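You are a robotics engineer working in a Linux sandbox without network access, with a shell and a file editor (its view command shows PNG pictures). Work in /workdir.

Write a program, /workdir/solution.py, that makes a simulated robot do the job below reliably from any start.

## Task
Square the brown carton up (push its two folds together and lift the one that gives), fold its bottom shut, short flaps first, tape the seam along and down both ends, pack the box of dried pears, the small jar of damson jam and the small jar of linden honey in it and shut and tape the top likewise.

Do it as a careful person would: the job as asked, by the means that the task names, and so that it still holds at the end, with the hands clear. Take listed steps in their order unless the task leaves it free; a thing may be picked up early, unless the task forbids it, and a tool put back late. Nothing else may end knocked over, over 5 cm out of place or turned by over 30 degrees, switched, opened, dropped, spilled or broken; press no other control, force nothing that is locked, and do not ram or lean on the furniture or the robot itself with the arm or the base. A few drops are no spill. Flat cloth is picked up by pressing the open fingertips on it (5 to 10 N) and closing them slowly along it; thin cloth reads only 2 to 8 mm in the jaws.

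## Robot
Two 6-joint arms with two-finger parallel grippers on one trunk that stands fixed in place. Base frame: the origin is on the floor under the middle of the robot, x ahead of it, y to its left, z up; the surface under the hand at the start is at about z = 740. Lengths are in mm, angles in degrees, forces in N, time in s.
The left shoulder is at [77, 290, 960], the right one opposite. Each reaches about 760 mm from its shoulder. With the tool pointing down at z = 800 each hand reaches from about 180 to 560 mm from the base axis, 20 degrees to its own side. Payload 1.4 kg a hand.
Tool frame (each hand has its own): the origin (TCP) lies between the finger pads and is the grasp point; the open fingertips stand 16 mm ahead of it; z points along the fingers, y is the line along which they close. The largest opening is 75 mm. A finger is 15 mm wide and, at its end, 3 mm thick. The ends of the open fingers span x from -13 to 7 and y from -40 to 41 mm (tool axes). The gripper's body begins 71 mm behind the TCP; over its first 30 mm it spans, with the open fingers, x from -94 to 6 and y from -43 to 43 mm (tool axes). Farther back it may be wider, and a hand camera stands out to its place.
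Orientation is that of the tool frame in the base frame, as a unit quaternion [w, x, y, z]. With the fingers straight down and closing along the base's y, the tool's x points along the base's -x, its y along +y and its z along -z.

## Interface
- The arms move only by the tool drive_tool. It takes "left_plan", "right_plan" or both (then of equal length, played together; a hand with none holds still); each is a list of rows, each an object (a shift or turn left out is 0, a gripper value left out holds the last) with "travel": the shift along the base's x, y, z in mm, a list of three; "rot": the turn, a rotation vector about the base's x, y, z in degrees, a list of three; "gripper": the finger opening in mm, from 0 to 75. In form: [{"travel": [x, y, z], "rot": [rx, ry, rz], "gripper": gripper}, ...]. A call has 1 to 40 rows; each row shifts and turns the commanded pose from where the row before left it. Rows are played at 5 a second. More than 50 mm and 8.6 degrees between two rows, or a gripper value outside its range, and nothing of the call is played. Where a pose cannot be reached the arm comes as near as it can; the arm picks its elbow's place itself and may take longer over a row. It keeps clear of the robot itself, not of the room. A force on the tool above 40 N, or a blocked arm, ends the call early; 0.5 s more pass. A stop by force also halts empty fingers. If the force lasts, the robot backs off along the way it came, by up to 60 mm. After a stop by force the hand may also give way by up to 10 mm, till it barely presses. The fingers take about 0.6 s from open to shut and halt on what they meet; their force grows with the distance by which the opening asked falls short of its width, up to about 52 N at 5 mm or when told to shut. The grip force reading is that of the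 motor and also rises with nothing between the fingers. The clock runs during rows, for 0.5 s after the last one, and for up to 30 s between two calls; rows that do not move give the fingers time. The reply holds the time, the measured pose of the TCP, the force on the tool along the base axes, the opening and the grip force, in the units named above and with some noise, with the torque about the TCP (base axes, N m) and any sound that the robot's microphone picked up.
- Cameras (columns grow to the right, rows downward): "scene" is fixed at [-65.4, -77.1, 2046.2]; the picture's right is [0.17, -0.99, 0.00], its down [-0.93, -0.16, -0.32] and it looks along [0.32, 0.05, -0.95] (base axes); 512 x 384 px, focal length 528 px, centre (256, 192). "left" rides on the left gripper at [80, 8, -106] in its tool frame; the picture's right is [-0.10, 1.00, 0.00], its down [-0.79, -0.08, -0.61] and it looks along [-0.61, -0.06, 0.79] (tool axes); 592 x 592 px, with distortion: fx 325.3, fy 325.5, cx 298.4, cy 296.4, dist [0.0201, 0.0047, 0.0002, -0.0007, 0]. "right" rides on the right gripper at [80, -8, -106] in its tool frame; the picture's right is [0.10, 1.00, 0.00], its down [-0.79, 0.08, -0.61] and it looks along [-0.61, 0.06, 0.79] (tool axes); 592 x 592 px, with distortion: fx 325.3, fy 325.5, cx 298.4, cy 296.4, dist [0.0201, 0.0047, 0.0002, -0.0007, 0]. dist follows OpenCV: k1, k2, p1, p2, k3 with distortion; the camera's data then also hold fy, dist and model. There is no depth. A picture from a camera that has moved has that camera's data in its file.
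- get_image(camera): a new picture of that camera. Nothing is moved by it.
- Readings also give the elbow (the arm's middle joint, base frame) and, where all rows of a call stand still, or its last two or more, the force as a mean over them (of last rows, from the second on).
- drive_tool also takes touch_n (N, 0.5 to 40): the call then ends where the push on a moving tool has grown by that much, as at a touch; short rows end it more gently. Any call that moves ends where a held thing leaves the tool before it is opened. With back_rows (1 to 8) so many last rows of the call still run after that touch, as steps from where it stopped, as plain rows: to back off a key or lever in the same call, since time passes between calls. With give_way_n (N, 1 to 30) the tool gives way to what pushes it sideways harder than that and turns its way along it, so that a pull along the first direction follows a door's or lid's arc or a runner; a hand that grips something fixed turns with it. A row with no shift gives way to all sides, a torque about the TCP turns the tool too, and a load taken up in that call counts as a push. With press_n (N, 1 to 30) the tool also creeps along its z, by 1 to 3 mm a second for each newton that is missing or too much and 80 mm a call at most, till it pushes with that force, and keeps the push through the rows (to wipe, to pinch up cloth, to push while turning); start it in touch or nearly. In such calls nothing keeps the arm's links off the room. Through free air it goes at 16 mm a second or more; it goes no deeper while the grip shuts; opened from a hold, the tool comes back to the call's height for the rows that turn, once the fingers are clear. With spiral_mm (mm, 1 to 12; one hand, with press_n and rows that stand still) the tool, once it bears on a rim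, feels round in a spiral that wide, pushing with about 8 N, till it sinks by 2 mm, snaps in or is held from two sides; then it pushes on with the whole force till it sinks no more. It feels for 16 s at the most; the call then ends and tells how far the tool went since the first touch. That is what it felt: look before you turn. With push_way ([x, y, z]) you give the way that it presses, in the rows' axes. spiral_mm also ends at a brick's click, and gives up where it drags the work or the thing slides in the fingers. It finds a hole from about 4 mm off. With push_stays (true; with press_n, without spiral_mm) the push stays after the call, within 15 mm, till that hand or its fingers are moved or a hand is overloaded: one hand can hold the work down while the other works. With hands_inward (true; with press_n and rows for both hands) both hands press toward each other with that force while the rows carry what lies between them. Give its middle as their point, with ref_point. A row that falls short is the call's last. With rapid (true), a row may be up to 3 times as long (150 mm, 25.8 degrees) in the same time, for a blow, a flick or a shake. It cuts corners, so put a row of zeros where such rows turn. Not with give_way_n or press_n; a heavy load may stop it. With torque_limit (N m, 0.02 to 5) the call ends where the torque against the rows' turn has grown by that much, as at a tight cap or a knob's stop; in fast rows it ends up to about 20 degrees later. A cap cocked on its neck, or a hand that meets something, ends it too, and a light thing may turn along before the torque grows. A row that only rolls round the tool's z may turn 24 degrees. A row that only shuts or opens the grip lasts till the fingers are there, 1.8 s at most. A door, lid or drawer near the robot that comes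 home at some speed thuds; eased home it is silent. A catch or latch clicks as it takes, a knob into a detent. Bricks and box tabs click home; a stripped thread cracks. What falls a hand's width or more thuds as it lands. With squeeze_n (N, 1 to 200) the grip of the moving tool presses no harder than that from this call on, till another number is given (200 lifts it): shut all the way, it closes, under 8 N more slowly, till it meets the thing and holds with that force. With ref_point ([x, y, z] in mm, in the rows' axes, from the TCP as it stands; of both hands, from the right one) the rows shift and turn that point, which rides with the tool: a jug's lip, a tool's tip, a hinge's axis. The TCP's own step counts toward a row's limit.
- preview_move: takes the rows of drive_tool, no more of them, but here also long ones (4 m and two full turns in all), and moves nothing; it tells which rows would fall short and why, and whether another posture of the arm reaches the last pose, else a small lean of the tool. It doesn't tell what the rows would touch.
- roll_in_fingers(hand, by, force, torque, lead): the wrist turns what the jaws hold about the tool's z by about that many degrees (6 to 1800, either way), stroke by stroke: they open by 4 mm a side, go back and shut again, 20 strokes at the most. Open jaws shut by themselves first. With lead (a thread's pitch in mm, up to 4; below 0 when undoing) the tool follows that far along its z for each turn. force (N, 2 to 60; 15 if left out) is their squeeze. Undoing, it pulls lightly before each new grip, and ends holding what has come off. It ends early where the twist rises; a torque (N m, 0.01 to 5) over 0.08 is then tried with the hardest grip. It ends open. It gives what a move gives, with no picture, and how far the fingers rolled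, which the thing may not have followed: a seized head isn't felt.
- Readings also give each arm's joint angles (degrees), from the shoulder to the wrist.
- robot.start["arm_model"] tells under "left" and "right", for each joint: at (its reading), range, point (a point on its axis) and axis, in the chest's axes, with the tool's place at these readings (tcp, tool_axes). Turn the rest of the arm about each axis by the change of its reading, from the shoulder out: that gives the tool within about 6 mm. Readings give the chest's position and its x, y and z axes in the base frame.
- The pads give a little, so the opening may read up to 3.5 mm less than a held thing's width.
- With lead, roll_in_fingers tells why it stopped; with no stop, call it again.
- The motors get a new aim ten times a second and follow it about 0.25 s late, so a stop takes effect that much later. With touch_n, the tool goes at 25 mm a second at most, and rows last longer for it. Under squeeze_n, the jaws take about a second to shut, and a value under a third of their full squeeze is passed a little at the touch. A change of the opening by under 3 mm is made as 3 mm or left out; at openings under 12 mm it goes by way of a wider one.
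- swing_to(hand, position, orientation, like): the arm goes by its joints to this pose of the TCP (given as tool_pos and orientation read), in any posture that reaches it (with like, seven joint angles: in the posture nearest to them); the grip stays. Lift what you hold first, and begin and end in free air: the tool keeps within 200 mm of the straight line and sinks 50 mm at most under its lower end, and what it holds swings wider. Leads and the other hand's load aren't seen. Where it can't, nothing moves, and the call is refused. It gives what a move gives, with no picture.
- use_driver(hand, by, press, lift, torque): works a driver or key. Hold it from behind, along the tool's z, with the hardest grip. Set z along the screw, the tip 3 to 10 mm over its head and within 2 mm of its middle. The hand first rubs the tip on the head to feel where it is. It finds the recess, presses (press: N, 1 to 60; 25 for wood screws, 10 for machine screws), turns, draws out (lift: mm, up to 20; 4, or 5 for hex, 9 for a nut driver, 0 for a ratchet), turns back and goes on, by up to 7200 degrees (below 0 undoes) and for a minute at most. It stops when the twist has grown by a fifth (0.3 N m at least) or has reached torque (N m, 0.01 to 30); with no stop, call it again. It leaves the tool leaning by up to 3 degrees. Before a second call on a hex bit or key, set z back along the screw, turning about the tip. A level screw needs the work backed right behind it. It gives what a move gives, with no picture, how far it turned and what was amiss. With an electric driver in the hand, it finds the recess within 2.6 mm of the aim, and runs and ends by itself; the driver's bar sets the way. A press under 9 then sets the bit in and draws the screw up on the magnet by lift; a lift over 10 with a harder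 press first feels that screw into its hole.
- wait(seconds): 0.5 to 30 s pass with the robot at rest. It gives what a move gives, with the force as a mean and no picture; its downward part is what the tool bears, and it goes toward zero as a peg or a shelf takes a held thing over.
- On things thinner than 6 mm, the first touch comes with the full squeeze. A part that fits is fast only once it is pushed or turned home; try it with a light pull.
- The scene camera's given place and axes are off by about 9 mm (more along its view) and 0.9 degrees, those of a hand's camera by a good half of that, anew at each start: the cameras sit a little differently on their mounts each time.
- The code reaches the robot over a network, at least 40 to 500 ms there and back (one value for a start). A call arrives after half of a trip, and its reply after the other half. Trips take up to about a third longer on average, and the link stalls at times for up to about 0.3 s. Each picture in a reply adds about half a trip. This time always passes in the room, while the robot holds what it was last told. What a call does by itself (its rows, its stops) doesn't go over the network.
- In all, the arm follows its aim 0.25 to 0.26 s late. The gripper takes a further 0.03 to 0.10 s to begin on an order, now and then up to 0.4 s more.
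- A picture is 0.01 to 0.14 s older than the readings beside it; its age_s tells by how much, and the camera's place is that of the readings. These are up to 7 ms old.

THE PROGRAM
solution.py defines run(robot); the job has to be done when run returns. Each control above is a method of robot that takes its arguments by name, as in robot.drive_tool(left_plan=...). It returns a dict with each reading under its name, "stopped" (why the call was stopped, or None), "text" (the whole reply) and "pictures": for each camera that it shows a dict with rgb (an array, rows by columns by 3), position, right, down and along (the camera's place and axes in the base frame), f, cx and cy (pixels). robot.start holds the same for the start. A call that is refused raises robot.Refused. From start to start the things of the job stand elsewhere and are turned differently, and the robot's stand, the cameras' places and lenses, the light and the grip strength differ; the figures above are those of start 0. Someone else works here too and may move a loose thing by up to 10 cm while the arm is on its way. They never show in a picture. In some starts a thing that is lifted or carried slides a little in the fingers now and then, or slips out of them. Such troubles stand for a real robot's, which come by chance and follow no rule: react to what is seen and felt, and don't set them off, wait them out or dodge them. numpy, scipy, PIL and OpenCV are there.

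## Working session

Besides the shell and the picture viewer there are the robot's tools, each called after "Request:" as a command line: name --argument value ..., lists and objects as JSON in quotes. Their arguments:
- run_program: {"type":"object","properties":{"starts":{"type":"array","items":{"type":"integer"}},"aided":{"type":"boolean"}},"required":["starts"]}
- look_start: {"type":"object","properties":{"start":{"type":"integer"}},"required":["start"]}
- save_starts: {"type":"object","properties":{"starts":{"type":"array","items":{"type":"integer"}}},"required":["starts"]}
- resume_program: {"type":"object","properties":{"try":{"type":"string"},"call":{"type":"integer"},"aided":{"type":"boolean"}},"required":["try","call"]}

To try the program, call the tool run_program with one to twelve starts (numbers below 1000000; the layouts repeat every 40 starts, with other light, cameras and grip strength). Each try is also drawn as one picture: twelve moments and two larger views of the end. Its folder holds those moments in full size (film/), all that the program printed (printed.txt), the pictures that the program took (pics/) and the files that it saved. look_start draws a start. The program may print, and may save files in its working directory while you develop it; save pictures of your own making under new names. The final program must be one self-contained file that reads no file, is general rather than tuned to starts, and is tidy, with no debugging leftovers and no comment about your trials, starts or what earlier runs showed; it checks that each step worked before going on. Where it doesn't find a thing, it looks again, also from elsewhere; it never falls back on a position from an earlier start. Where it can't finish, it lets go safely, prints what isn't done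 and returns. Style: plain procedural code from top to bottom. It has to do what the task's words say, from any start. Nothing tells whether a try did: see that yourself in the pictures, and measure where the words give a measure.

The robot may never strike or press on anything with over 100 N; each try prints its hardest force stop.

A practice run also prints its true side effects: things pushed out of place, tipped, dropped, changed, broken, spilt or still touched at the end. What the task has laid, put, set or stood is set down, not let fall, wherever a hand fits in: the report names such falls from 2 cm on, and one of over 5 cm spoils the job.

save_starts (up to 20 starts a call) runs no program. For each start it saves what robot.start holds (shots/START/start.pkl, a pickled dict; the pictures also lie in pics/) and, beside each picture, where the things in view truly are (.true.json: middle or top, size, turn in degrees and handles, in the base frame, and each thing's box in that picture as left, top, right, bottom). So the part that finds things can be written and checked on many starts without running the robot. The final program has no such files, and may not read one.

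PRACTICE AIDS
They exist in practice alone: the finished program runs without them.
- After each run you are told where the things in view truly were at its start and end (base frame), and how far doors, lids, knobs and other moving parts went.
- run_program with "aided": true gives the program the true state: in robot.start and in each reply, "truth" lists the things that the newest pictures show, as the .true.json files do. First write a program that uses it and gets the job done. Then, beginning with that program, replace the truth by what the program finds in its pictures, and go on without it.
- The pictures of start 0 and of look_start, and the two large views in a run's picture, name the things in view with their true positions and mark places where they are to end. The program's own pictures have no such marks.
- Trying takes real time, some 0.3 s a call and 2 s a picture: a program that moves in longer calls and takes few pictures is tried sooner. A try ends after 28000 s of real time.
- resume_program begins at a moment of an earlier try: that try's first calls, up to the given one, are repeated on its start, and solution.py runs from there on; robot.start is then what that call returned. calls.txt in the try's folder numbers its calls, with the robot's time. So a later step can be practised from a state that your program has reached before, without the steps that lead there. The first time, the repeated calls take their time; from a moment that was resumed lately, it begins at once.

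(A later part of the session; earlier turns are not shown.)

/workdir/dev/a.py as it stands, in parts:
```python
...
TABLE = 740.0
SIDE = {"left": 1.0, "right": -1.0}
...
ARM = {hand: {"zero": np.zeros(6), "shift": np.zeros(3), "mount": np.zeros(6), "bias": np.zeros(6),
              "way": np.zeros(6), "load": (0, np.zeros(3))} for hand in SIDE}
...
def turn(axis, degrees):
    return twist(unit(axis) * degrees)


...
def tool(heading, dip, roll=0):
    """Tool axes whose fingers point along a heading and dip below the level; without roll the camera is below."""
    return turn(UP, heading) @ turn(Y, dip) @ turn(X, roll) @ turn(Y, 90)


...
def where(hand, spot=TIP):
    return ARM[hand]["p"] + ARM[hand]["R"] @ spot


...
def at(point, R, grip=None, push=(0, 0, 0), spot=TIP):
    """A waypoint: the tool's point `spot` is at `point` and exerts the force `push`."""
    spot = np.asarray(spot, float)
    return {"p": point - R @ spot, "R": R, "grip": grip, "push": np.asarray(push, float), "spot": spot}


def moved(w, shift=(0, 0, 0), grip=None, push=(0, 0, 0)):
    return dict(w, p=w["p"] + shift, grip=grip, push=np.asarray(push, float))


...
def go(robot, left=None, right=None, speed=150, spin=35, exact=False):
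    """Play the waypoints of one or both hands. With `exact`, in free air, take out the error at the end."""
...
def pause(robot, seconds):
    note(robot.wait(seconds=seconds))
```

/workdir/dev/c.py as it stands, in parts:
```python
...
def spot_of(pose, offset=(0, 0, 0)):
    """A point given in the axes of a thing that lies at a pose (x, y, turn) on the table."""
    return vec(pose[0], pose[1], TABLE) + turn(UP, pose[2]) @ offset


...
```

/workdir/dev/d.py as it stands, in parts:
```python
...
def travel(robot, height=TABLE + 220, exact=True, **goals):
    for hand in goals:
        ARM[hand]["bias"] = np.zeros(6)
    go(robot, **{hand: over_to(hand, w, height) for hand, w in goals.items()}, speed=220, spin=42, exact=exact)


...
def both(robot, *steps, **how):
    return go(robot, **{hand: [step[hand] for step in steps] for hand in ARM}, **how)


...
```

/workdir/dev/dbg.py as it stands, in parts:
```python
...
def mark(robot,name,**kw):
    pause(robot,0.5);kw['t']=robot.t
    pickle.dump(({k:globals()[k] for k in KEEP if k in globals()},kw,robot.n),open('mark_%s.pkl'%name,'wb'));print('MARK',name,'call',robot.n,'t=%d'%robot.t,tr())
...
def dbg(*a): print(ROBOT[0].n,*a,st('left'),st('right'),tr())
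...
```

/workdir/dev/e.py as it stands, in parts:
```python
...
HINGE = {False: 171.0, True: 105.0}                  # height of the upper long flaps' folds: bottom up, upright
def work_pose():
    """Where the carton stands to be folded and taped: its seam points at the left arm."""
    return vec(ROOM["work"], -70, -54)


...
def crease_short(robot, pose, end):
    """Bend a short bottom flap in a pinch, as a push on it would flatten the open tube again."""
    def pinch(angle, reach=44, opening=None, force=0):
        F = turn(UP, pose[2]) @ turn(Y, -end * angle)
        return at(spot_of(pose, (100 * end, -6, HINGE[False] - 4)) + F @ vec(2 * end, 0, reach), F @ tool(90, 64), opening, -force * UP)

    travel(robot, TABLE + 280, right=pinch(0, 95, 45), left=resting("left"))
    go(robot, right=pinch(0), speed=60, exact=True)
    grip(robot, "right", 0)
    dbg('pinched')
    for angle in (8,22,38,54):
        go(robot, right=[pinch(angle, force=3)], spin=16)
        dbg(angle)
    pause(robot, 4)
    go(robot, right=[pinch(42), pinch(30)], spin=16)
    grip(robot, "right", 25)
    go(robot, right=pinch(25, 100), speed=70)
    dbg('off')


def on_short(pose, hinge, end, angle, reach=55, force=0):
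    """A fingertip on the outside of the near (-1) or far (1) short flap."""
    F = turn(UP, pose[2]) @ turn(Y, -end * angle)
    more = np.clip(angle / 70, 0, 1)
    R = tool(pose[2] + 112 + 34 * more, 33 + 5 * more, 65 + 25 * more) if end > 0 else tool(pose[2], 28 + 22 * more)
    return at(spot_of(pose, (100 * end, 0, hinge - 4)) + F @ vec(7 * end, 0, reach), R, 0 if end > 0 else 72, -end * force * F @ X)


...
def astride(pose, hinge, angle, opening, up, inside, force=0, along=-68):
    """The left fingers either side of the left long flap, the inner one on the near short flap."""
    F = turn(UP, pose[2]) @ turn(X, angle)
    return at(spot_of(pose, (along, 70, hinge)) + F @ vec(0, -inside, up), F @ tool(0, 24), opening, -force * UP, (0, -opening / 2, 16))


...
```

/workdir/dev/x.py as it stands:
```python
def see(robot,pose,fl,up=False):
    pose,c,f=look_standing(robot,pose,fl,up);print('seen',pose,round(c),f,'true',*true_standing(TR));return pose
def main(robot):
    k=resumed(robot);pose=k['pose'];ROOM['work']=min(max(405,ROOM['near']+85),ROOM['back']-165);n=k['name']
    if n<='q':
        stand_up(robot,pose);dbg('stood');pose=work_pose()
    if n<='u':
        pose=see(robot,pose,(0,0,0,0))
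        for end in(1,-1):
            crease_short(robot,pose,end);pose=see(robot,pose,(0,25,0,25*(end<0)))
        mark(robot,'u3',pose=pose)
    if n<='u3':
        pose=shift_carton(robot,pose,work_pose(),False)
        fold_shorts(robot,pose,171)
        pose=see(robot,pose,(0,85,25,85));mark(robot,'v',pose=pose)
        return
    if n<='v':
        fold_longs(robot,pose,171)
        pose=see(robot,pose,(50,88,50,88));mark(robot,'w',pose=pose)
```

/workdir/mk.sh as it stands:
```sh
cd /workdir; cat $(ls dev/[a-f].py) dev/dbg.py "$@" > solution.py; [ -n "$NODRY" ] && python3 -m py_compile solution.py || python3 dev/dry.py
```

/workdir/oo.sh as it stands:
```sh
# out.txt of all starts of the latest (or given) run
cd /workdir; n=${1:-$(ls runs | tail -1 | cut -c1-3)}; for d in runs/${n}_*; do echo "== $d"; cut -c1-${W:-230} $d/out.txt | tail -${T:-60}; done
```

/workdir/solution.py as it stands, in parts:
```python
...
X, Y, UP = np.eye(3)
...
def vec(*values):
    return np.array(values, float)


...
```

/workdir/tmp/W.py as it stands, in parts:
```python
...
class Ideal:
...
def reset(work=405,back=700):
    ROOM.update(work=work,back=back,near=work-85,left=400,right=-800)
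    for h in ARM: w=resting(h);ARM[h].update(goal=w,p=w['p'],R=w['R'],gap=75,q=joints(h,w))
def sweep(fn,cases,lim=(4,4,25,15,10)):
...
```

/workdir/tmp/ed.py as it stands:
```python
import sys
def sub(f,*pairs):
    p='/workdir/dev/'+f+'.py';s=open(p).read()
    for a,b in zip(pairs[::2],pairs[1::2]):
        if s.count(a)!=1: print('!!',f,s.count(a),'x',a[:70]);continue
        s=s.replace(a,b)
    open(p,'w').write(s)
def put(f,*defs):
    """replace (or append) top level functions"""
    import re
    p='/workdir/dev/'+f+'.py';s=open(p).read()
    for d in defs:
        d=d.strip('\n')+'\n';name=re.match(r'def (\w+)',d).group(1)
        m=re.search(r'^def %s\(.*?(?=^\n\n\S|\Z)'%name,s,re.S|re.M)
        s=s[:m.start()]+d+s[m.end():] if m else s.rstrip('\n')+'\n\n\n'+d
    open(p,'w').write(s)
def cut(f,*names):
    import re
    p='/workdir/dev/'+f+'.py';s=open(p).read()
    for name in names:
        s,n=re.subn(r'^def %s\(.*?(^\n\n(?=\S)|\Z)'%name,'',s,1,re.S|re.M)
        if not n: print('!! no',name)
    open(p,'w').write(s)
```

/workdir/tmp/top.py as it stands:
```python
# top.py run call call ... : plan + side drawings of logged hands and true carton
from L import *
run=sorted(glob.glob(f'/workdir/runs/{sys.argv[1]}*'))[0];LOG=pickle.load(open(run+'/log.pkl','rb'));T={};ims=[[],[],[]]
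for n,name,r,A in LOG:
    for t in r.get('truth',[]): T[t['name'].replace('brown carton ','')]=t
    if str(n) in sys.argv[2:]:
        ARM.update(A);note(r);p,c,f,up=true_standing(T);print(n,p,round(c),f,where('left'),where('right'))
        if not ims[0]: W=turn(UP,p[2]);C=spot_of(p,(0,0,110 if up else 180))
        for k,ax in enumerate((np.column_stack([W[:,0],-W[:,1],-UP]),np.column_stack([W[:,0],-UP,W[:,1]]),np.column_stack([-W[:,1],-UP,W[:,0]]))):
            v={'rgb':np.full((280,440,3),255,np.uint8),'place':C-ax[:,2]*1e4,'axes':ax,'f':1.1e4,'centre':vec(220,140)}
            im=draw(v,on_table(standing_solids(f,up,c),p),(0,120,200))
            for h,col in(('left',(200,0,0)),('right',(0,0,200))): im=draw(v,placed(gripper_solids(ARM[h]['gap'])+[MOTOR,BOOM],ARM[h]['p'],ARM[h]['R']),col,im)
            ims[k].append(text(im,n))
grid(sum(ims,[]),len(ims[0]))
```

```bash
cd /workdir; ./oo.sh
```

```text
== runs/060_start4
resumed 054_start4/mark_u.pkl
seen [421.2 -60.9 -49.2] 79 [-0.1  1.2  0.1  0.2] true [418.5 -62.  -50. ] 81.03221023846726 [ 0.3 -0.   0.8  0. ] False
176 pinched L e-1,0,0 F0,0,2 g75 R e1,-2,-1 F3,1,1 g2 C[359, -122, 862] y-42 t90 ft1 lt1 Kw96 lw83 rw83
177 8 L e-1,0,0 F0,0,1 g75 R e0,-3,0 F4,0,5 g2 C[358, -121, 861] y-42 t90 rb8 ft1 lt1 Kw96 lw83 rw83
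178 22 L e-1,0,0 F1,0,2 g75 R e0,-3,-1 F3,0,4 g2 C[357, -120, 861] y-42 t90 rb21 ft1 lt1 Kw96 lw83 rw83
179 38 L e-1,0,0 F1,-1,1 g75 R e-1,-3,-1 F3,1,3 g2 C[356, -120, 862] y-43 t90 Kb-1 rb37 ft1 lt1 Kw96 lw83 rw83
180 54 L e-2,0,0 F1,-1,2 g75 R e-1,-3,-1 F0,0,5 g2 C[357, -119, 861] y-43 t90 Kb-3 rb53 Kt1 lt1 Kw95 lw84 rw84
184 off L e-2,0,-1 F0,-1,1 g75 R e5,0,3 F-1,-1,-2 g24 C[361, -119, 861] y-43 t90 Kb-1 rb28 Kt1 lt1 Kw95 lw84 rw84
seen [417.8 -69.6 -42.3] 83 [-0.8 31.3 -1.8  0.5] true [414.5 -71.  -43. ] 84.89833597013154 [ 0.3 28.9 -1.5  0. ] False
192 pinched L e0,1,0 F1,1,1 g75 R e-1,0,-1 F-2,-2,0 g2 C[375, -116, 862] y-36 t90 Kb-1 rb28 Kt1 lt1 Kw95 lw84 rw84
193 8 L e0,1,0 F2,0,1 g75 R e0,0,-1 F-4,-2,1 g2 C[377, -118, 862] y-36 t90 Kb-1 lb7 rb28 Kt1 lt1 Kw95 lw84 rw84
194 22 L e0,1,0 F1,0,2 g75 R e2,-1,-2 F-4,0,0 g2 C[380, -119, 862] y-36 t90 Kb-1 lb20 rb28 Kt1 lt1 Kw94 lw85 rw85
195 38 L e0,1,1 F2,0,1 g75 R e2,-1,-1 F-3,1,2 g2 C[381, -120, 861] y-37 t90 Kb-1 lb36 rb28 Kt1 lt1 Kw94 lw85 rw85
196 54 L e-1,1,0 F2,0,2 g75 R e3,0,-2 F-4,1,2 g2 C[382, -121, 861] y-37 t90 Kb-1 fb-1 lb52 rb28 Kt1 lt1 Kw94 lw85 rw85
200 off L e-1,1,0 F2,-1,2 g75 R e3,1,1 F-4,0,-2 g24 C[376, -118, 861] y-37 t90 Kb-1 fb-1 lb28 rb28 Kt1 lt1 Kw94 lw85 rw85
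seen [425.7 -61.3 -37.4] 83 [-1.  28.6 -0.5 22.9] true [423.5 -64.  -37. ] 85.66418432074073 [-1.5 28.8 -1.4 28.4] False
MARK u3 call 205 t=411 C[376, -118, 861] y-37 t90 Kb-1 fb-1 lb28 rb28 Kt1 lt1 Kw94 lw85 rw85
222 shorts -12 L e1,0,3 F-2,3,0 g72 R e-1,1,4 F4,-1,0 g0 C[365, -109, 861] y-54 t90 fb-1 lb28 rb28 Kt1 lt1 Kw94 lw85 rw85
223 shorts 0 L e2,-2,5 F-2,3,-1 g72 R e-3,4,3 F4,-1,0 g0 C[365, -109, 861] y-54 t90 fb-1 lb28 rb28 Kt1 lt1 Kw94 lw85 rw85
224 shorts 3 L e7,-8,17 F-2,2,-2 g72 R e-12,13,4 F-5,1,-1 g0 C[365, -109, 861] y-54 t90 fb-1 lb28 rb28 Kt1 lt1 Kw94 lw85 rw85
225 shorts 20 L e8,-10,16 F-3,3,-2 g72 R e-18,15,2 F-4,0,-1 g0 C[357, -100, 861] y-56 t90 fb-1 lb28 rb30 Kt1 lt1 Kw95 lw84 rw84
226 shorts 50 L e6,-8,11 F-3,3,3 g72 R e-6,7,4 F-3,1,2 g0 C[358, -98, 861] y-56 t90 Kb-1 fb-2 lb47 rb44 Kt1 lt1 Kw95 lw84 rw84
227 shorts 80 L e7,-8,12 F-2,2,4 g72 R e-2,5,7 F-4,2,3 g0 C[361, -100, 861] y-56 t90 Kb-1 fb-1 lb70 rb68 Kt2 lt1 Kw93 lw86 rw86
228 shorts 110 L e6,-5,8 F2,-2,2 g72 R e-3,2,12 F-1,0,7 g0 C[359, -98, 861] y-57 t90 Kb-1 fb-1 lb98 rb92 Kt2 lt1 Kw92 lw87 rw87
234 above L e0,1,0 F-2,2,0 g50 R e-2,1,2 F-5,2,1 g0 C[354, -92, 861] y-59 t90 Kb-1 fb-1 lb56 rb86 Kt1 lt1 Kw92 lw87 rw87
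235 down L e-2,-1,1 F0,0,6 g50 R e-2,1,2 F-3,2,1 g0 C[354, -92, 861] y-59 t90 Kb-1 fb-1 lb103 rb86 Kt1 lt1 Kw92 lw87 rw87
237 rolled L e-5,1,-4 F0,2,7 g5 R e-1,-2,1 F-4,2,2 g0 C[354, -105, 861] y-54 t90 Kb48 fb-1 lb95 rb88 ft1 lt1 Kw92 lw87 rw87
238 off L e-1,-2,0 F1,-3,-1 g35 R e-1,-6,-4 F-3,0,1 g0 C[311, -67, 870] y-48 t85 Kb20 fb-1 lb81 rb87 lt1 Kw92 lw87 rw87
seen [401.  -42.6   0.5] 75 [ -2.5  75.7 -18.3 115.8] true [334.  -59.5 -31. ] 127.00900595749452 [ 0.  72.4 -6.5  0. ] False
MARK v call 248 t=501 C[341, -126, 1058] y-31 t109 Kb-6 fb-1 lb72 rb52 lt1 Kw93 lw86 rw86
END call 248 t=501 cpu=6
```

```bash
cd /workdir/tmp; python3 - <<'E'
s=open('top.py').read()
s=s.replace("ims=[[],[]]","ims=[[],[],[]]").replace("np.column_stack([W[:,0],-UP,W[:,1]]))","np.column_stack([W[:,0],-UP,W[:,1]]),np.column_stack([-W[:,1],-UP,W[:,0]]))").replace("ims[0]+ims[1]","sum(ims,[])").replace("(360,480,3)","(280,440,3)").replace("vec(240,180)","vec(220,140)")
open('top.py','w').write(s)
E
python3 top.py 060 235 237 238; grep -n "def main" -A32 ../runs/035_start1/solution.py | cut -c1-240 | head -36
```

```text
235 [417.5 -58.  -59. ] 87 [ -1.5  86.3  -1.5 103.9] [451.3  31.9 911.8] [ 458.6 -110.3  911.9]
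237 [414.  -65.5 -54. ] 87 [-1.4 88.6 48.8 95.5] [435.   23.4 912. ] [ 459.6 -113.6  910.7]
238 [367. -22. -48.] 87 [-1.4 87.9 20.9 81.8] [390.6  67.8 953.4] [ 459.6 -118.1  905.7]
259:def main(robot):
260-    k=restore(robot,'030_start1/mark_t.pkl');robot.n-=1
261-    K=[vec(440,-22,0),turn(UP,-94.5)]
262-    def mv(**kw):
263-        go(robot,**kw);print(st('left'),st('right'),tr())
264-    P=lambda x,y,z:K[0]+K[1]@vec(x,y,z)
265-    H=912
266-    def pinch(side,t,g,r=0,off=0,s=-68,e=24,f=0):
267-        T=K[1]@turn(X,side*t)
268-        R=T@frame((np.cos(np.radians(e)),0,-np.sin(np.radians(e))),-X)
269-        return at(P(s,side*70,H)+T@vec(0,-side*off,r),R,g,spot=(0,-side*g/2,16),push=-f*UP)
270-    K[:]=[vec(420,-40,0),turn(UP,-60)]
271-    mv(left=pinch(1,0,0,r=34),speed=60,spin=20)
272-    mv(left=pinch(1,0,40,r=36,off=18),speed=60)
273-    ARM['left']['bias']*=0.3
274-    if not DRY: K[:]=standing()
275-    print(K[0])
276-    Rr=K[1]@tool(146,38,90)
277-    mv(left=pinch(1,0,40,r=40,off=12),right=[at(P(90,0,975),Rr,0,spot=TIP)],free=True)
278-    mv(left=pinch(1,10,50,r=20,off=12),right=[at(P(75,0,950),Rr,0,spot=TIP)],speed=60)
279-    mv(left=pinch(1,12,50,r=-2,off=14,f=2),right=at(P(58,0,902),Rr,0,spot=TIP,push=-2*UP),speed=40)
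280-    mv(left=[pinch(1,25,30,r=2,off=10,f=3),pinch(1,35,10,r=4,off=4,f=3),pinch(1,42,0,r=7,f=3)],speed=30,spin=15)
281-    snap(robot,'rolled',('left',))
282-    Rn=K[1]@tool(110,42,0)
283-    def lng(side,R,t,r=52,f=0,s=-15,out=8):
284-        T=K[1]@turn(X,side*t);return at(P(s,side*70,H)+T@vec(0,side*out,r),R,0,spot=TIP,push=-f*side*T@Y)
285-    mv(right=[at(P(90,0,975),Rr,0,spot=TIP),at(P(80,-20,1010),K[1]@tool(130,35,70),0,spot=TIP),at(P(0,-115,1010),Rn,0,spot=TIP),lng(-1,Rn,0,out=30)],free=True)
286-    mv(left=pinch(1,38,0,r=8,f=6),speed=30,spin=15)
287-    mark(robot,'o',K=K)
288-    for t in (10,30,60,90):
289-        w=pinch(1,38,0,r=8,f=6);w['push']=w['push']-3*np.cos(np.radians(t))*K[1]@Y
290-        mv(right=lng(-1,Rn,t,f=4),left=w,speed=30)
291-    mv(right=lng(-1,Rn,90,f=8),left=pinch(1,38,0,r=8,f=0),speed=30)
```

View /workdir/tmp/m.png

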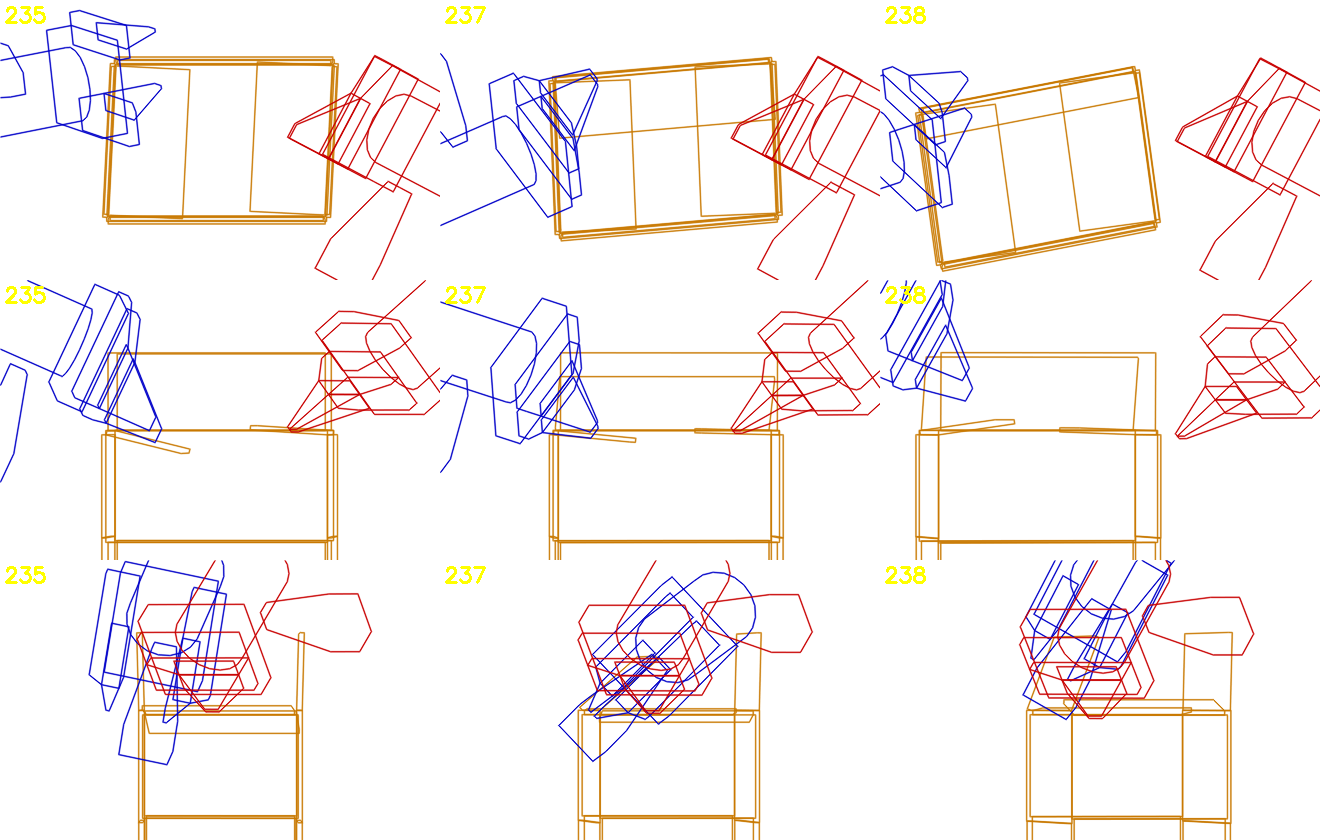

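```bash
cd /workdir/tmp && python3 - <<'E'
from ed import *
cut('e','fold_shorts','fold_longs')
sub('e',"""    dbg('pinched')
    for angle in (8,22,38,54):
        go(robot, right=[pinch(angle, force=3)], spin=16)
        dbg(angle)
""","""    go(robot, right=[pinch(angle, force=3) for angle in (8, 22, 38, 54)], spin=16)
""","""speed=70)
    dbg('off')
""","speed=70)\n",
'tool(pose[2] + 112 + 34 * more, 33 + 5 * more, 65 + 25 * more)','tool(pose[2] + 112 + 26 * more, 33 + 7 * more, 65 + 37 * more)')
put('e','''
def on_long(pose, hinge, side, angle, reach=54, force=0, along=-35):
    """A fingertip on the outside of the left (1) or right (-1) long flap."""
    F = turn(UP, pose[2]) @ turn(X, side * angle)
    R = tool(pose[2] - 25, 36, -15) if side > 0 else tool(pose[2] + 100, 52, 65)
    return at(spot_of(pose, (along, 70 * side, hinge)) + F @ vec(0, 8 * side, reach), R, 0, -side * force * F @ Y)
''','''
def fold_flaps(robot, pose, hinge):
    """Fold both short flaps in, bend the left long flap over their edges to keep them down, and shut both long flaps."""
    def shorts(*how):
        return {"left": on_short(pose, hinge, -1, *how), "right": on_short(pose, hinge, 1, *how)}

    travel(robot, TABLE + hinge + 100, **shorts(-20, 58))
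    rising = (5, 5) if hinge == HINGE[True] else (0, 3)
    both(robot, *[shorts(angle, 55, force) for angle, force in zip((-3, 20, 45, 80, 110), (0, *rising, 4, 4))], speed=40)
    dbg('shorts')
    pause(robot, 3)
    both(robot, shorts(97, 48, 3), speed=40)
    go(robot, left=[on_short(pose, hinge, -1, 60), on_short(pose, hinge, -1, 25, 85), astride(pose, hinge, 0, 50, 90, 14)], speed=80)
    go(robot, left=astride(pose, hinge, 0, 50, 50, 14), speed=60, exact=True)
    dbg('above')
    go(robot, left=[astride(pose, hinge, *step) for step in ((10, 50, 25, 13), (12, 50, -2, 14, 3), (25, 30, 2, 10, 3),
                                                           (35, 10, 4, 4, 3), (42, 0, 7, 0, 3), (40, 0, 8, 0, 5))], speed=30, spin=12)
    dbg('rolled')
    go(robot, right=[on_short(pose, hinge, 1, 70, 48), on_short(pose, hinge, 1, 10, 70)], speed=60)
    travel(robot, TABLE + hinge + 100, right=on_long(pose, hinge, -1, -20))
    dbg('beside')
    anchor = ARM["left"]["goal"]
    for angle, force in ((0, 0), (5, 3), (12, 7), (20, 8), (35, 7), (60, 6), (90, 5)):
        w = on_long(pose, hinge, -1, angle, 54, force)
        go(robot, right=w, left=moved(anchor, push=anchor["push"] - 0.8 * w["push"] * vec(1, 1, 0)), speed=30)
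        dbg('long',angle)
    go(robot, right=on_long(pose, hinge, -1, 90, 45, 10, 35), left=astride(pose, hinge, 34, 0, 9, 0), speed=35)
    dbg('pin')
    go(robot, left=[astride(pose, hinge, 28, 35, 12, 5), astride(pose, hinge, 24, 35, 30, 8), astride(pose, hinge, 24, 35, 85, 6),
                    on_long(pose, hinge, 1, 5, 85, 0, -50), on_long(pose, hinge, 1, 5, 54, 0, -50)], speed=60)
    dbg('out')
    go(robot, left=[on_long(pose, hinge, 1, angle, 50, force, -50) for angle, force in ((22, 0), (45, 5), (70, 6), (92, 8))], speed=35)
    pause(robot, 6)
    dbg('shut')
    go(robot, **{hand: [on_long(pose, hinge, s, angle, 50, 0, -42 * s) for angle in (85, 55, 20)] for hand, s in SIDE.items()}, speed=45)
''')
s=open('../dev/x.py').read();i=s.index('        fold_shorts')
open('../dev/x.py','w').write(s[:i]+'''        mark(robot,'u4',pose=pose)
    if n<='u4':
        fold_flaps(robot,pose,171)
        pose=see(robot,pose,(50,88,50,88));mark(robot,'w',pose=pose)
''')
E
cat > t23.py <<'E'
from W import *
def f(work,dx,dy,da,h):
    reset(work,work+165);p=work_pose()+(dx,dy,da);r=Ideal();fold_flaps(r,p,h)
sweep(f,[(w,dx,dy,da,h) for w,dx in((375,-12),(425,15)) for dy in(-15,15) for da in(-7,7) for h in(171,105)])
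E
python3 t23.py;cd ..; M=u3 ./mk.sh dev/x.py
```

```text
fold_flaps:128 [ -7  20 225 251 108] L(375, -12, -15, 7, 105)
fold_flaps:130 [ -7  25  69 111  84] L(375, -12, -15, 7, 105)
fold_flaps:133 [ 14  27  72 114  86]
fold_flaps:134 [ 12  27  81 127  89]
fold_flaps:135 [ 24  27 116 191  89]
fold_flaps:137 [  4  27 109 161  89]
fold_flaps:140 [  6  21 113 162  92]
fold_flaps:141 [  6  17  46  93 141]
fold_flaps:146 [  6  10  29  59 186]
fold_flaps:148 [  8  13  50  82 184]
fold_flaps:150 [ 16  21  89 132 178]
fold_flaps:153 [ 39  21  67 109 185]
fold_flaps:156 [ 40  22  66 107 185]
dry left [  8. -21.  77. -49.  42. -44.] [ 44.  20. 147.  78.  94.  46.] t=76
dry right [-14. -15.  79.  23.  35. -10.] [ 24.  40. 128.  81.  83.  47.] t=76
```

Request:
resume_program --try "060_start4" --call 205 --aided true

```text
start 4: the program ran to its end; ended at 518 s after 45 calls; force stops 0; side effects: none; picture: runs/061_start4/film.png
truly, at the start (base frame, mm): brown carton middle [523.0, -143.0, 742.0], turned -105.0 degrees; box of dried pears middle [673.0, 13.0, 770.0], turned -91.0 degrees; brown carton inside top [480.0, -131.0, 813.0], turned -105.0 degrees; small jar of damson jam middle [579.0, 44.0, 776.0], turned 55.0 degrees; small jar of linden honey middle [430.0, 24.0, 776.0], turned -134.0 degrees; brown carton back bottom flap middle [404.0, -256.0, 751.0], turned to 0.0 degrees (shut 90.0, open 0.0); brown carton front bottom flap middle [440.0, -121.0, 742.0], turned to 0.0 degrees (shut 90.0, open 0.0); brown carton left bottom flap middle [451.0, -93.0, 748.0], turned to 0.0 degrees (shut 90.0, open 0.0); brown carton right bottom flap middle [400.0, -286.0, 744.0], turned to -0.0 degrees (shut 90.0, open 0.0); brown carton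 back wall middle [487.0, -278.0, 751.0], turned to 178.0 degrees (shut 90.0, open 0.0); brown carton left wall middle [531.0, -114.0, 748.0], turned to 2.0 degrees (shut 90.0, open 0.0); folded green t-shirt middle [527.0, 640.0, 771.0], turned -89.0 degrees; brown carton back top flap middle [571.0, -300.0, 751.0], turned to 0.0 degrees (shut 90.0, open 0.0); brown carton left top flap middle [611.0, -135.0, 748.0], turned to 0.0 degrees (shut 90.0, open 0.0); brown carton front top flap middle [607.0, -165.0, 742.0], turned to 0.0 degrees (shut 90.0, open 0.0); folded blue t-shirt middle [530.0, 645.0, 750.0], turned -91.0 degrees
truly, at the end (base frame, mm): brown carton middle [337.0, -111.0, 861.0], turned -73.0 degrees; box of dried pears middle [469.0, 293.0, 770.0], turned -101.0 degrees; brown carton inside top [405.0, -90.0, 906.0], turned -73.0 degrees; small jar of damson jam middle [377.0, 249.0, 776.0], turned 72.0 degrees; brown carton front bottom flap middle [363.0, -103.0, 934.0], turned to 50.6 degrees (shut 90.0, open 0.0); brown carton right bottom flap middle [427.0, -155.0, 911.0], turned to 84.9 degrees (shut 90.0, open 0.0); brown carton left bottom flap middle [385.0, -30.0, 909.0], turned to 88.5 degrees (shut 90.0, open 0.0); brown carton back bottom flap middle [474.0, -74.0, 948.0], turned to 2.8 degrees (shut 90.0, open 0.0); brown carton left wall middle [376.0, 5.0, 861.0], turned to 87.6 degrees (shut 90.0, open 0.0); brown carton right wall middle [437.0, -190.0, 861.0], turned to 87.6 degrees (shut 90.0, open 0.0); brown carton back wall middle [476.0, -74.0, 861.0], turned to 92.4 degrees (shut 90.0, open 0.0); brown carton left top flap middle [376.0, 4.0, 779.0], turned to 1.3 degrees (shut 90.0, open 0.0); brown carton front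 top flap middle [341.0, -110.0, 775.0], turned to 6.9 degrees (shut 90.0, open 0.0); brown carton right top flap middle [437.0, -189.0, 779.0], turned to 0.4 degrees (shut 90.0, open 0.0); brown carton back top flap middle [476.0, -74.0, 775.0], turned to -0.4 degrees (shut 90.0, open 0.0)
truly, parts that move: brown carton back bottom flap turns from 90 (shut) to 0 (open) degrees: 0 at the start, -3.8 to 40.4 on the way, 2.8 at the end; brown carton front bottom flap turns from 90 (shut) to 0 (open) degrees: 0 at the start, -1.5 to 90.3 on the way, 50.6 at the end; brown carton left bottom flap turns from 90 (shut) to 0 (open) degrees: 0 at the start, -0.5 to 113.1 on the way, 88.5 at the end; brown carton right bottom flap turns from 90 (shut) to 0 (open) degrees: -0 at the start, -0 to 106.9 on the way, 84.9 at the end; brown carton back wall turns from 90 (shut) to 0 (open) degrees: 178 at the start, 87.4 to 178 on the way, 92.4 at the end; brown carton left wall turns from 90 (shut) to 0 (open) degrees: 2 at the start, 2 to 92.6 on the way, 87.6 at the end; brown carton back top flap turns from 90 (shut) to 0 (open) degrees: 0 at the start, -0.9 to 2.7 on the way, -0.4 at the end; brown carton left top flap turns from 90 (shut) to 0 (open) degrees: 0 at the start, 0 to 1.4 on the way, 1.3 at the end
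```

```bash
cd /workdir; ./oo.sh
```

```text
== runs/061_start4
resumed 060_start4/mark_u3.pkl
MARK u4 call 218 t=436 C[365, -109, 861] y-54 t90 fb-1 lb28 rb28 Kt1 lt1 Kw94 lw85 rw85
221 shorts L e0,2,1 F0,0,4 g72 R e4,-4,2 F-1,0,7 g0 C[367, -109, 861] y-54 t90 Kb-1 fb-1 lb110 rb106 Kt2 lt1 Kw92 lw87 rw87
227 above L e1,0,0 F1,0,2 g50 R e0,0,-2 F-2,2,2 g0 C[367, -110, 862] y-54 t90 Kb-1 fb-1 lb64 rb96 Kt1 lt1 Kw92 lw87 rw87
228 rolled L e-1,0,-2 F-1,2,4 g4 R e-1,-1,-2 F-3,2,1 g0 C[367, -113, 861] y-52 t90 Kb40 fb-1 lb94 rb96 ft1 lt1 Kw92 lw87 rw87
233 beside L e-2,-1,-3 F-1,2,4 g4 R e0,0,-2 F-2,-1,-1 g0 C[367, -113, 861] y-52 t90 Kb40 fb-1 lb94 rb93 ft1 lt1 Kw92 lw87 rw87
234 long 0 L e-2,-1,-3 F-1,2,4 g4 R e2,1,2 F-2,-2,-2 g0 C[367, -113, 861] y-52 t90 Kb40 lb94 rb93 ft1 lt1 Kw92 lw87 rw87
235 long 5 L e-2,-2,-2 F0,2,5 g4 R e2,1,2 F-3,-3,-2 g0 C[367, -113, 861] y-52 t90 Kb40 fb4 lb94 rb93 ft1 lt1 Kw92 lw87 rw87
236 long 12 L e-2,-2,-2 F3,2,5 g4 R e10,4,9 F-6,-5,1 g0 C[368, -114, 862] y-52 t90 Kb40 fb16 lb93 rb91 lt1 Kw92 lw87 rw87
237 long 20 L e-2,-2,-2 F4,4,4 g4 R e15,6,9 F-6,-5,-1 g0 C[369, -114, 861] y-52 t90 Kb40 fb25 lb93 rb90 lt1 Kw92 lw87 rw87
238 long 35 L e-2,-2,-2 F4,3,4 g4 R e13,4,7 F-6,-4,2 g0 C[369, -114, 861] y-51 t90 Kb40 fb36 lb93 rb89 lt1 Kw92 lw87 rw87
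239 long 60 L e-2,-2,-3 F2,2,3 g4 R e11,3,8 F-3,-4,4 g0 C[369, -114, 861] y-51 t90 Kb40 fb53 lb93 rb89 lt1 Kw92 lw87 rw87
240 long 90 L e-2,-2,-3 F-2,2,4 g4 R e11,2,9 F1,0,6 g0 C[369, -114, 861] y-51 t90 Kb40 fb79 lb93 rb88 lt1 Kw92 lw87 rw87
241 pin L e-4,-7,-3 F0,-3,-3 g3 R e-22,21,-3 F-5,5,7 g0 C[364, -123, 861] y-53 t89 Kb33 fb90 lb91 rb90 ft5 lt1 Kw92 lw87 rw87
242 out L e17,-4,17 F1,-3,4 g2 R e-10,10,-5 F0,3,5 g0 C[372, -123, 858] y-67 t89 Kb-3 fb90 lb89 rb89 ft17 lt1 Kw87 lw92 rw92
244 shut L e34,-3,51 F-5,8,20 g3 R e-8,7,-5 F0,3,7 g0 C[374, -126, 859] y-68 t89 Kb26 fb90 lb90 rb90 ft16 lt1 Kw92 lw87 rw87
seen [421.  -87.3 -63.6] 80 [ 19.5  79.9  26.8 108.2] true [406.5 -92.5 -73. ] 87.905758523555 [50.6 84.9  2.8 88.5] False
MARK w call 250 t=518 C[337, -111, 861] y-73 t90 Kb2 fb50 lb88 rb84 ft6 lt1 Kw92 lw87 rw87
END call 250 t=518 cpu=3
```

```bash
cd /workdir/tmp && python3 - <<'E'
from ed import *
sub('e','''    for angle, force in ((0, 0), (5, 3), (12, 7), (20, 8), (35, 7), (60, 6), (90, 5)):
        w = on_long(pose, hinge, -1, angle, 54, force)
        go(robot, right=w, left=moved(anchor, push=anchor["push"] - 0.8 * w["push"] * vec(1, 1, 0)), speed=30)
        dbg('long',angle)
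    go(robot, right=on_long(pose, hinge, -1, 90, 45, 10, 35), left=astride(pose, hinge, 34, 0, 9, 0), speed=35)
''','''    path = [on_long(pose, hinge, -1, angle, 50, force) for angle, force in ((0, 0), (5, 3), (12, 6), (20, 7), (35, 6), (60, 6), (85, 6))]
    go(robot, right=path, left=[moved(anchor, push=anchor["push"] - 0.9 * w["push"] * vec(1, 1, 0)) for w in path], speed=30)
    dbg('long')
    go(robot, right=[on_long(pose, hinge, -1, *step) for step in ((60, 52), (22, 52), (22, 50, 0, 30), (45, 50, 0, 30),
                                                                  (70, 47, 4, 30), (91, 45, 8, 30))], speed=50)
''','''    go(robot, left=[astride(pose, hinge, 28, 35, 12, 5), astride(pose, hinge, 24, 35, 30, 8), astride(pose, hinge, 24, 35, 85, 6),
                    on_long(pose, hinge, 1, 5, 85, 0, -50), on_long(pose, hinge, 1, 5, 54, 0, -50)], speed=60)
''','''    go(robot, left=[astride(pose, hinge, *step) for step in ((28, 0, 9, 0), (24, 35, 12, 8), (24, 35, 30, 10), (24, 35, 88, 6))]
       + [on_long(pose, hinge, 1, -2, reach, 0, -50) for reach in (88, 52)], speed=60, spin=15)
''','((22, 0), (45, 5), (70, 6), (92, 8))','((20, 0), (45, 5), (70, 6), (92, 8))','angle, 50, 0, -42 * s)','angle, 48, 0, -10 - 40 * s)',
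'else tool(pose[2], 28 + 22 * more)','else tool(pose[2], 38 + 12 * more)')
E
cd ..; M=u4 ./mk.sh dev/x.py
```

```text
dry left [  8. -14.  76. -48.  42. -44.] [ 44.  21. 146.  78.  95.  46.] t=59
dry right [ -5. -13.  75.  24.  35.  15.] [ 23.  42. 127.  81.  74.  48.] t=59
```

Request:
resume_program --try "061_start4" --call 218 --aided true

```text
start 4: the program ran to its end; ended at 513 s after 22 calls; force stops 0; side effects: none; picture: runs/062_start4/film.png
truly, at the start (base frame, mm): brown carton middle [523.0, -143.0, 742.0], turned -105.0 degrees; box of dried pears middle [673.0, 13.0, 770.0], turned -91.0 degrees; brown carton inside top [480.0, -131.0, 813.0], turned -105.0 degrees; small jar of damson jam middle [579.0, 44.0, 776.0], turned 55.0 degrees; small jar of linden honey middle [430.0, 24.0, 776.0], turned -134.0 degrees; brown carton back bottom flap middle [404.0, -256.0, 751.0], turned to 0.0 degrees (shut 90.0, open 0.0); brown carton front bottom flap middle [440.0, -121.0, 742.0], turned to 0.0 degrees (shut 90.0, open 0.0); brown carton left bottom flap middle [451.0, -93.0, 748.0], turned to 0.0 degrees (shut 90.0, open 0.0); brown carton right bottom flap middle [400.0, -286.0, 744.0], turned to -0.0 degrees (shut 90.0, open 0.0); brown carton back wall middle [487.0, -278.0, 751.0], turned to 178.0 degrees (shut 90.0, open 0.0); brown carton left wall middle [531.0, -114.0, 748.0], turned to 2.0 degrees (shut 90.0, open 0.0); folded green t-shirt middle [527.0, 640.0, 771.0], turned -89.0 degrees; brown carton back top flap middle [571.0, -300.0, 751.0], turned to 0.0 degrees (shut 90.0, open 0.0); brown carton left top flap middle [611.0, -135.0, 748.0], turned to 0.0 degrees (shut 90.0, open 0.0); brown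 carton front top flap middle [607.0, -165.0, 742.0], turned to 0.0 degrees (shut 90.0, open 0.0); folded blue t-shirt middle [530.0, 645.0, 750.0], turned -91.0 degrees
truly, at the end (base frame, mm): brown carton middle [394.0, -146.0, 861.0], turned -19.0 degrees; box of dried pears middle [469.0, 293.0, 770.0], turned -101.0 degrees; brown carton inside top [417.0, -78.0, 906.0], turned -19.0 degrees; small jar of damson jam middle [377.0, 249.0, 776.0], turned 72.0 degrees; brown carton front bottom flap middle [395.0, -144.0, 948.0], turned to 2.5 degrees (shut 90.0, open 0.0); brown carton back bottom flap middle [441.0, -23.0, 946.0], turned to 20.0 degrees (shut 90.0, open 0.0); brown carton left bottom flap middle [356.0, -58.0, 917.0], turned to 75.5 degrees (shut 90.0, open 0.0); brown carton left wall middle [323.0, -46.0, 861.0], turned to 87.7 degrees (shut 90.0, open 0.0); brown carton back wall middle [445.0, -11.0, 861.0], turned to 92.3 degrees (shut 90.0, open 0.0); brown carton right bottom flap middle [483.0, -98.0, 910.0], turned to 87.1 degrees (shut 90.0, open 0.0); brown carton right wall middle [516.0, -111.0, 861.0], turned to 87.7 degrees (shut 90.0, open 0.0); brown carton front top flap middle [394.0, -146.0, 775.0], turned to 0.1 degrees (shut 90.0, open 0.0); brown carton left top flap middle [324.0, -46.0, 779.0], turned to 1.3 degrees (shut 90.0, open 0.0); brown carton back top flap middle [445.0, -11.0, 775.0], turned to -0.1 degrees (shut 90.0, open 0.0); brown carton right top flap middle [516.0, -111.0, 779.0], turned to -0.0 degrees (shut 90.0, open 0.0)
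truly, parts that move: brown carton back bottom flap turns from 90 (shut) to 0 (open) degrees: 0 at the start, -1.5 to 39.3 on the way, 20 at the end; brown carton front bottom flap turns from 90 (shut) to 0 (open) degrees: 0 at the start, -1.5 to 5.3 on the way, 2.5 at the end; brown carton left bottom flap turns from 90 (shut) to 0 (open) degrees: 0 at the start, 0 to 114.1 on the way, 75.5 at the end; brown carton right bottom flap turns from 90 (shut) to 0 (open) degrees: -0 at the start, -0 to 106.6 on the way, 87.1 at the end; brown carton back wall turns from 90 (shut) to 0 (open) degrees: 178 at the start, 92.1 to 178 on the way, 92.3 at the end; brown carton left wall turns from 90 (shut) to 0 (open) degrees: 2 at the start, 2 to 87.9 on the way, 87.7 at the end; brown carton back top flap turns from 90 (shut) to 0 (open) degrees: 0 at the start, -0.1 to 6.4 on the way, -0.1 at the end; brown carton left top flap turns from 90 (shut) to 0 (open) degrees: 0 at the start, 0 to 1.3 on the way, 1.3 at the end
```

```bash
cd /workdir; ./oo.sh; for r in 037 041; do sed -n '/^def main/,$p' runs/${r}_start1/solution.py | cut -c1-260; done
```

```text
== runs/062_start4
resumed 061_start4/mark_u4.pkl
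220 shorts L e-2,3,0 F1,-1,5 g72 R e5,-3,3 F2,-2,9 g0 C[368, -108, 861] y-54 t90 Kb-1 fb-1 lb112 rb106 Kt3 ft-1 lt1 Kw92 lw87 rw87
224 above L e-1,0,2 F-1,0,2 g50 R e0,0,-5 F-2,2,1 g0 C[366, -109, 862] y-54 t90 Kb-1 fb-1 lb65 rb99 Kt1 lt1 Kw92 lw87 rw87
225 rolled L e-1,1,0 F0,0,2 g4 R e-1,-1,-4 F-2,2,2 g0 C[367, -112, 861] y-53 t90 Kb39 fb-1 lb88 rb98 ft1 lt1 Kw92 lw87 rw87
229 beside L e-2,1,-1 F-2,2,3 g3 R e0,0,0 F0,-1,-2 g0 C[367, -112, 861] y-53 t90 Kb39 fb-1 lb88 rb90 ft1 lt1 Kw92 lw87 rw87
230 long L e6,11,0 F3,2,2 g4 R e-24,-20,-12 F-4,-6,10 g0 C[395, -107, 861] y-46 t90 Kb38 fb5 lb88 rb88 Kt6 ft-3 lt1 Kw92 lw87 rw87
231 pin L e6,11,-1 F4,2,1 g4 R e-18,-13,-8 F-3,-4,12 g0 C[394, -107, 861] y-46 t90 Kb38 fb3 lb87 rb88 Kt2 ft-1 lt1 Kw92 lw87 rw87
232 out L e-2,3,2 F0,2,2 g0 R e-12,-9,-8 F-3,-3,9 g0 C[399, -102, 861] y-46 t90 Kb19 fb2 lb75 rb86 Kt3 ft-5 lt1 Kw92 lw87 rw87
234 shut L e58,31,11 F5,7,9 g0 R e-14,-10,-9 F-5,-5,13 g0 C[398, -104, 861] y-46 t90 Kb21 fb2 lb76 rb87 Kt2 ft-3 lt1 Kw92 lw87 rw87
seen [414.9 -73.3 -20. ] 80 [ 70.3 105.5  20.   59.1] true [419.5 -78.5 -19. ] 88.30454926593673 [ 2.5 87.1 20.  75.5] False
MARK w call 240 t=513 C[394, -146, 861] y-19 t90 Kb20 fb2 lb75 rb87 lt1 Kw92 lw87 rw87
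END call 240 t=513 cpu=1
def main(robot):
    k=restore(robot,'036_start1/mark_b.pkl')
    K=[vec(418,-68,0),turn(UP,-48)]
    def mv(**kw):
        go(robot,**kw);print(st('left'),st('right'),tr())
    P=lambda x,y,z:K[0]+K[1]@vec(x,y,z)
    H=912
    Rn=K[1]@tool(110,38,0);Ln=K[1]@tool(-40,42,0)
    def lng(side,R,t,r=52,f=0,s=-15,out=6,extra=0):
        T=K[1]@turn(X,side*t);return at(P(s,side*70,H)+T@vec(0,side*out,r),R,0,spot=TIP,push=-f*side*T@Y+extra*K[1]@Y)
    mv(right=lng(-1,Rn,45,out=25,s=10),left=lng(1,Ln,20,s=-60,out=25))
    mv(right=[lng(-1,Rn,60,s=10,f=1,r=48),lng(-1,Rn,90,s=10,f=9,r=45)],speed=40)
    for t,f in((30,3),(45,6),(65,6),(90,7)):
        mv(left=lng(1,Ln,t,s=-60,f=f),right=lng(-1,Rn,90,s=10,f=9,r=45,extra=0.7*f*np.cos(np.radians(t))),speed=40)
    robot.wait(seconds=6)
    mv(left=[lng(1,Ln,70,s=-60),lng(1,Ln,45,s=-60,out=30)],right=[lng(-1,Rn,70,s=10,r=48),lng(-1,Rn,45,out=30,s=10)],speed=40)
    if not DRY: K[:]=standing()
    mark(robot,'f',K=K)
    def G(c,yaw,kind,z,tilt,g=None,u0=-60):
        u,v,w=turn(UP,yaw).T
        return at(c+u0*u-18*v+UP*z,frame(u*np.tan(np.radians(tilt))-w,kind*u),g,spot=TIP)
    c=vec(541,-528,0);c2=vec(440,-430,0)
    Lh=K[1]@tool(0,40,0)
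    mv(right=[at((380,-300,1000),tool(0,60,0),50),G(c,32,-1,850,20),G(c,32,-1,800,20)],left=at(P(-60,0,980),Lh,60,spot=TIP),free=True)
    mv(right=G(c,32,-1,748,20),left=[at(P(-60,0,945),Lh,60,spot=TIP),at(P(-60,0,918),Lh,45,spot=TIP,push=-9*UP)],speed=40)
    grip(robot,'right',0)
    ARM['right']['load']=(3.8,ARM['right']['R'].T@(c+769*UP-ARM['right']['p']))
    mv(right=[G(c,32,-1,765,20),G(c2,50,-1,765,20)],speed=60)
    ARM['right']['load']=None
    mv(right=G(c2,50,-1,748,20),speed=30)
    grip(robot,'right',55)
    go(robot,right=G(c2,50,-1,850,20))
    snap(robot,'gun',('right',));print(TR['red tape gun'])
    if not DRY: t=TR['red tape gun'];c2=vec(*t['centre'][:2],0);yaw=t['yaw']
    else: yaw=50
    w=G(c2,yaw,1,850,10)
    mv(right=swing('right',w)+[G(c2,yaw,1,800,10)],free=True,spin=40)
    mv(right=G(c2,yaw,1,747,10),speed=40)
    grip(robot,'right',0);print(st('right'))
    snap(robot,'g2',('right',));print(TR['red tape gun'])
    g=turn(UP,yaw);u,v,_=g.T;c2=c2+769*UP;A=ARM['right']
    Rg=A['R'].T@g;roller=A['R'].T@(c2+141.5*u-50.5*v-A['p'])
    A['load']=(3.8,A['R'].T@(c2+10*u-A['p']))
    mv(right=G(c2-769*UP,yaw,1,920,10),speed=80);print(TR['red tape gun'])
    mark(robot,'g',K=K,Rg=Rg,roller=roller)
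    U=lambda t:K[1]@turn(Y,t)@turn(X,90)@Rg.T
    w=at(P(170,0,900),U(100),spot=roller)
    path=swing('right',at(P(260,-30,930),U(100),spot=roller))+[w]
    print('line ',[(p['p']+p['R']@roller).round() for p in path])
    mv(right=path,free=True);print(TR['red tape gun'])
    snap(robot,'up',('scene','left'))
    mark(robot,'u',K=K,Rg=Rg,roller=roller)
def main(robot):
    k=restore(robot,'040_start1/mark_m.pkl')
    K=[vec(413,-63,0),turn(UP,-42)];A=ARM['right']
    P=lambda x,y,z:K[0]+K[1]@vec(x,y,z)
    roller=k['roller'];Rg=k['Rg']
    U=lambda t:K[1]@turn(Y,t)@turn(X,90)@Rg.T
    def rp(): return K[1].T@(A['p']+A['R']@roller-K[0])
    Lh=K[1]@tool(-50,40,0)
    def mv(s,z,t,fs=0,fz=0,hold=True,**kw):
        go(robot,right=at(P(s,0,z),U(t),spot=roller,push=K[1]@vec(fs,0,fz)),left=at(P(0,55,918),Lh,spot=TIP,push=K[1]@vec(-0.4*fs,0,-19)) if hold else None,speed=40,spin=20,**kw)
        print(s,z,t,rp().round(),K[1].T@A['force'],K[1].T@ARM['left']['force'],tr())
    for x in (180,200,220): mv(x,900,105,hold=False)
    go(robot,left=swing('left',at(P(0,55,950),Lh,0,spot=TIP)),free=True)
    mv(140,960,80)
    mv(50,950,55)
    snap(robot,'far',('scene',))
    mv(50,926,55,0,-7)
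    for s,t in((10,55),(-30,50),(-70,40),(-100,30)): mv(s,926,t,-1,-7)
    snap(robot,'top',('left',))
    mark(robot,'n',K=K,Rg=Rg,roller=roller)
    mv(-110,924,28,0,-6)
    mv(-116,918,28,2,-4)
    mv(-116,905,28,6,-2)
    mv(-116,885,28,7,-2)
    mv(-116,862,28,7,-2)
    snap(robot,'near',('left',))
    mv(-122,860,28)
    for s,z,t in((-128,845,35),(-140,835,45),(-155,830,55),(-175,830,65)): mv(s,z,t)
    mv(-200,960,70)
    go(robot,left=[at(P(0,55,918),Lh,spot=TIP),at(P(0,75,975),Lh,spot=TIP)])
    snap(robot,'free',('scene','left'))
    mark(robot,'m',K=K,Rg=Rg,roller=roller)
```

```bash
cd /workdir/tmp && python3 - <<'E'
from ed import *
sub('e','tool(pose[2] + 100, 52, 65)','tool(pose[2] + 98, 47, 82)',
'''    path = [on_long(pose, hinge, -1, angle, 50, force) for angle, force in ((0, 0), (5, 3), (12, 6), (20, 7), (35, 6), (60, 6), (85, 6))]
    go(robot, right=path, left=[moved(anchor, push=anchor["push"] - 0.9 * w["push"] * vec(1, 1, 0)) for w in path], speed=30)
    dbg('long')
''','''
    def against(angle, force):
        w = on_long(pose, hinge, -1, angle, 56, force)
        return {"right": w, "left": moved(anchor, push=anchor["push"] - 0.9 * w["push"] * vec(1, 1, 0))}

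    both(robot, against(0, 0), against(4, 4), speed=30)
    for force in (8, 10, 12, 14):
        both(robot, against(16, force), speed=30)
        dbg('long',force,(where("left") - where("right")) @ turn(UP, pose[2]) @ Y)
        if (where("left") - where("right")) @ turn(UP, pose[2]) @ Y < 116:
            break
    both(robot, against(38, force - 2), against(60, 6), against(80, 5), speed=30)
    dbg('long')
''')
E
python3 t23.py;cd ..; M=u4 ./mk.sh dev/x.py
```

```text
fold_flaps:128 [ -7  20 222 238 108] L(375, -12, -15, 7, 105)
fold_flaps:130 [ -7  25  69 111  84] L(375, -12, -15, 7, 105)
fold_flaps:133 [ 14  27  72 114  86]
fold_flaps:134 [ 13  27  80 127  89]
fold_flaps:135 [ 24  27 116 191  89]
fold_flaps:137 [  4  27 109 161  89]
fold_flaps:140 [  6  21 113 162  92]
fold_flaps:141 [  6  12  50  97 141]
fold_flaps:149 [  6  15  45  85 186]
fold_flaps:151 [  6  21  42  79 186]
fold_flaps:155 [  6  14  39  71 186]
fold_flaps:157 [  6  14  41  72 186]
fold_flaps:160 [ 10  22  75 114 174]
fold_flaps:163 [ 39  22  69 116 179]
fold_flaps:166 [ 39  23  69 116 188]
dry left [  8. -14.  76. -48.  42. -44.] [ 44.  21. 146.  78.  95.  46.] t=61
dry right [ -5. -19.  75.  16.  35.  15.] [ 22.  42. 135.  81.  72.  63.] t=61
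```

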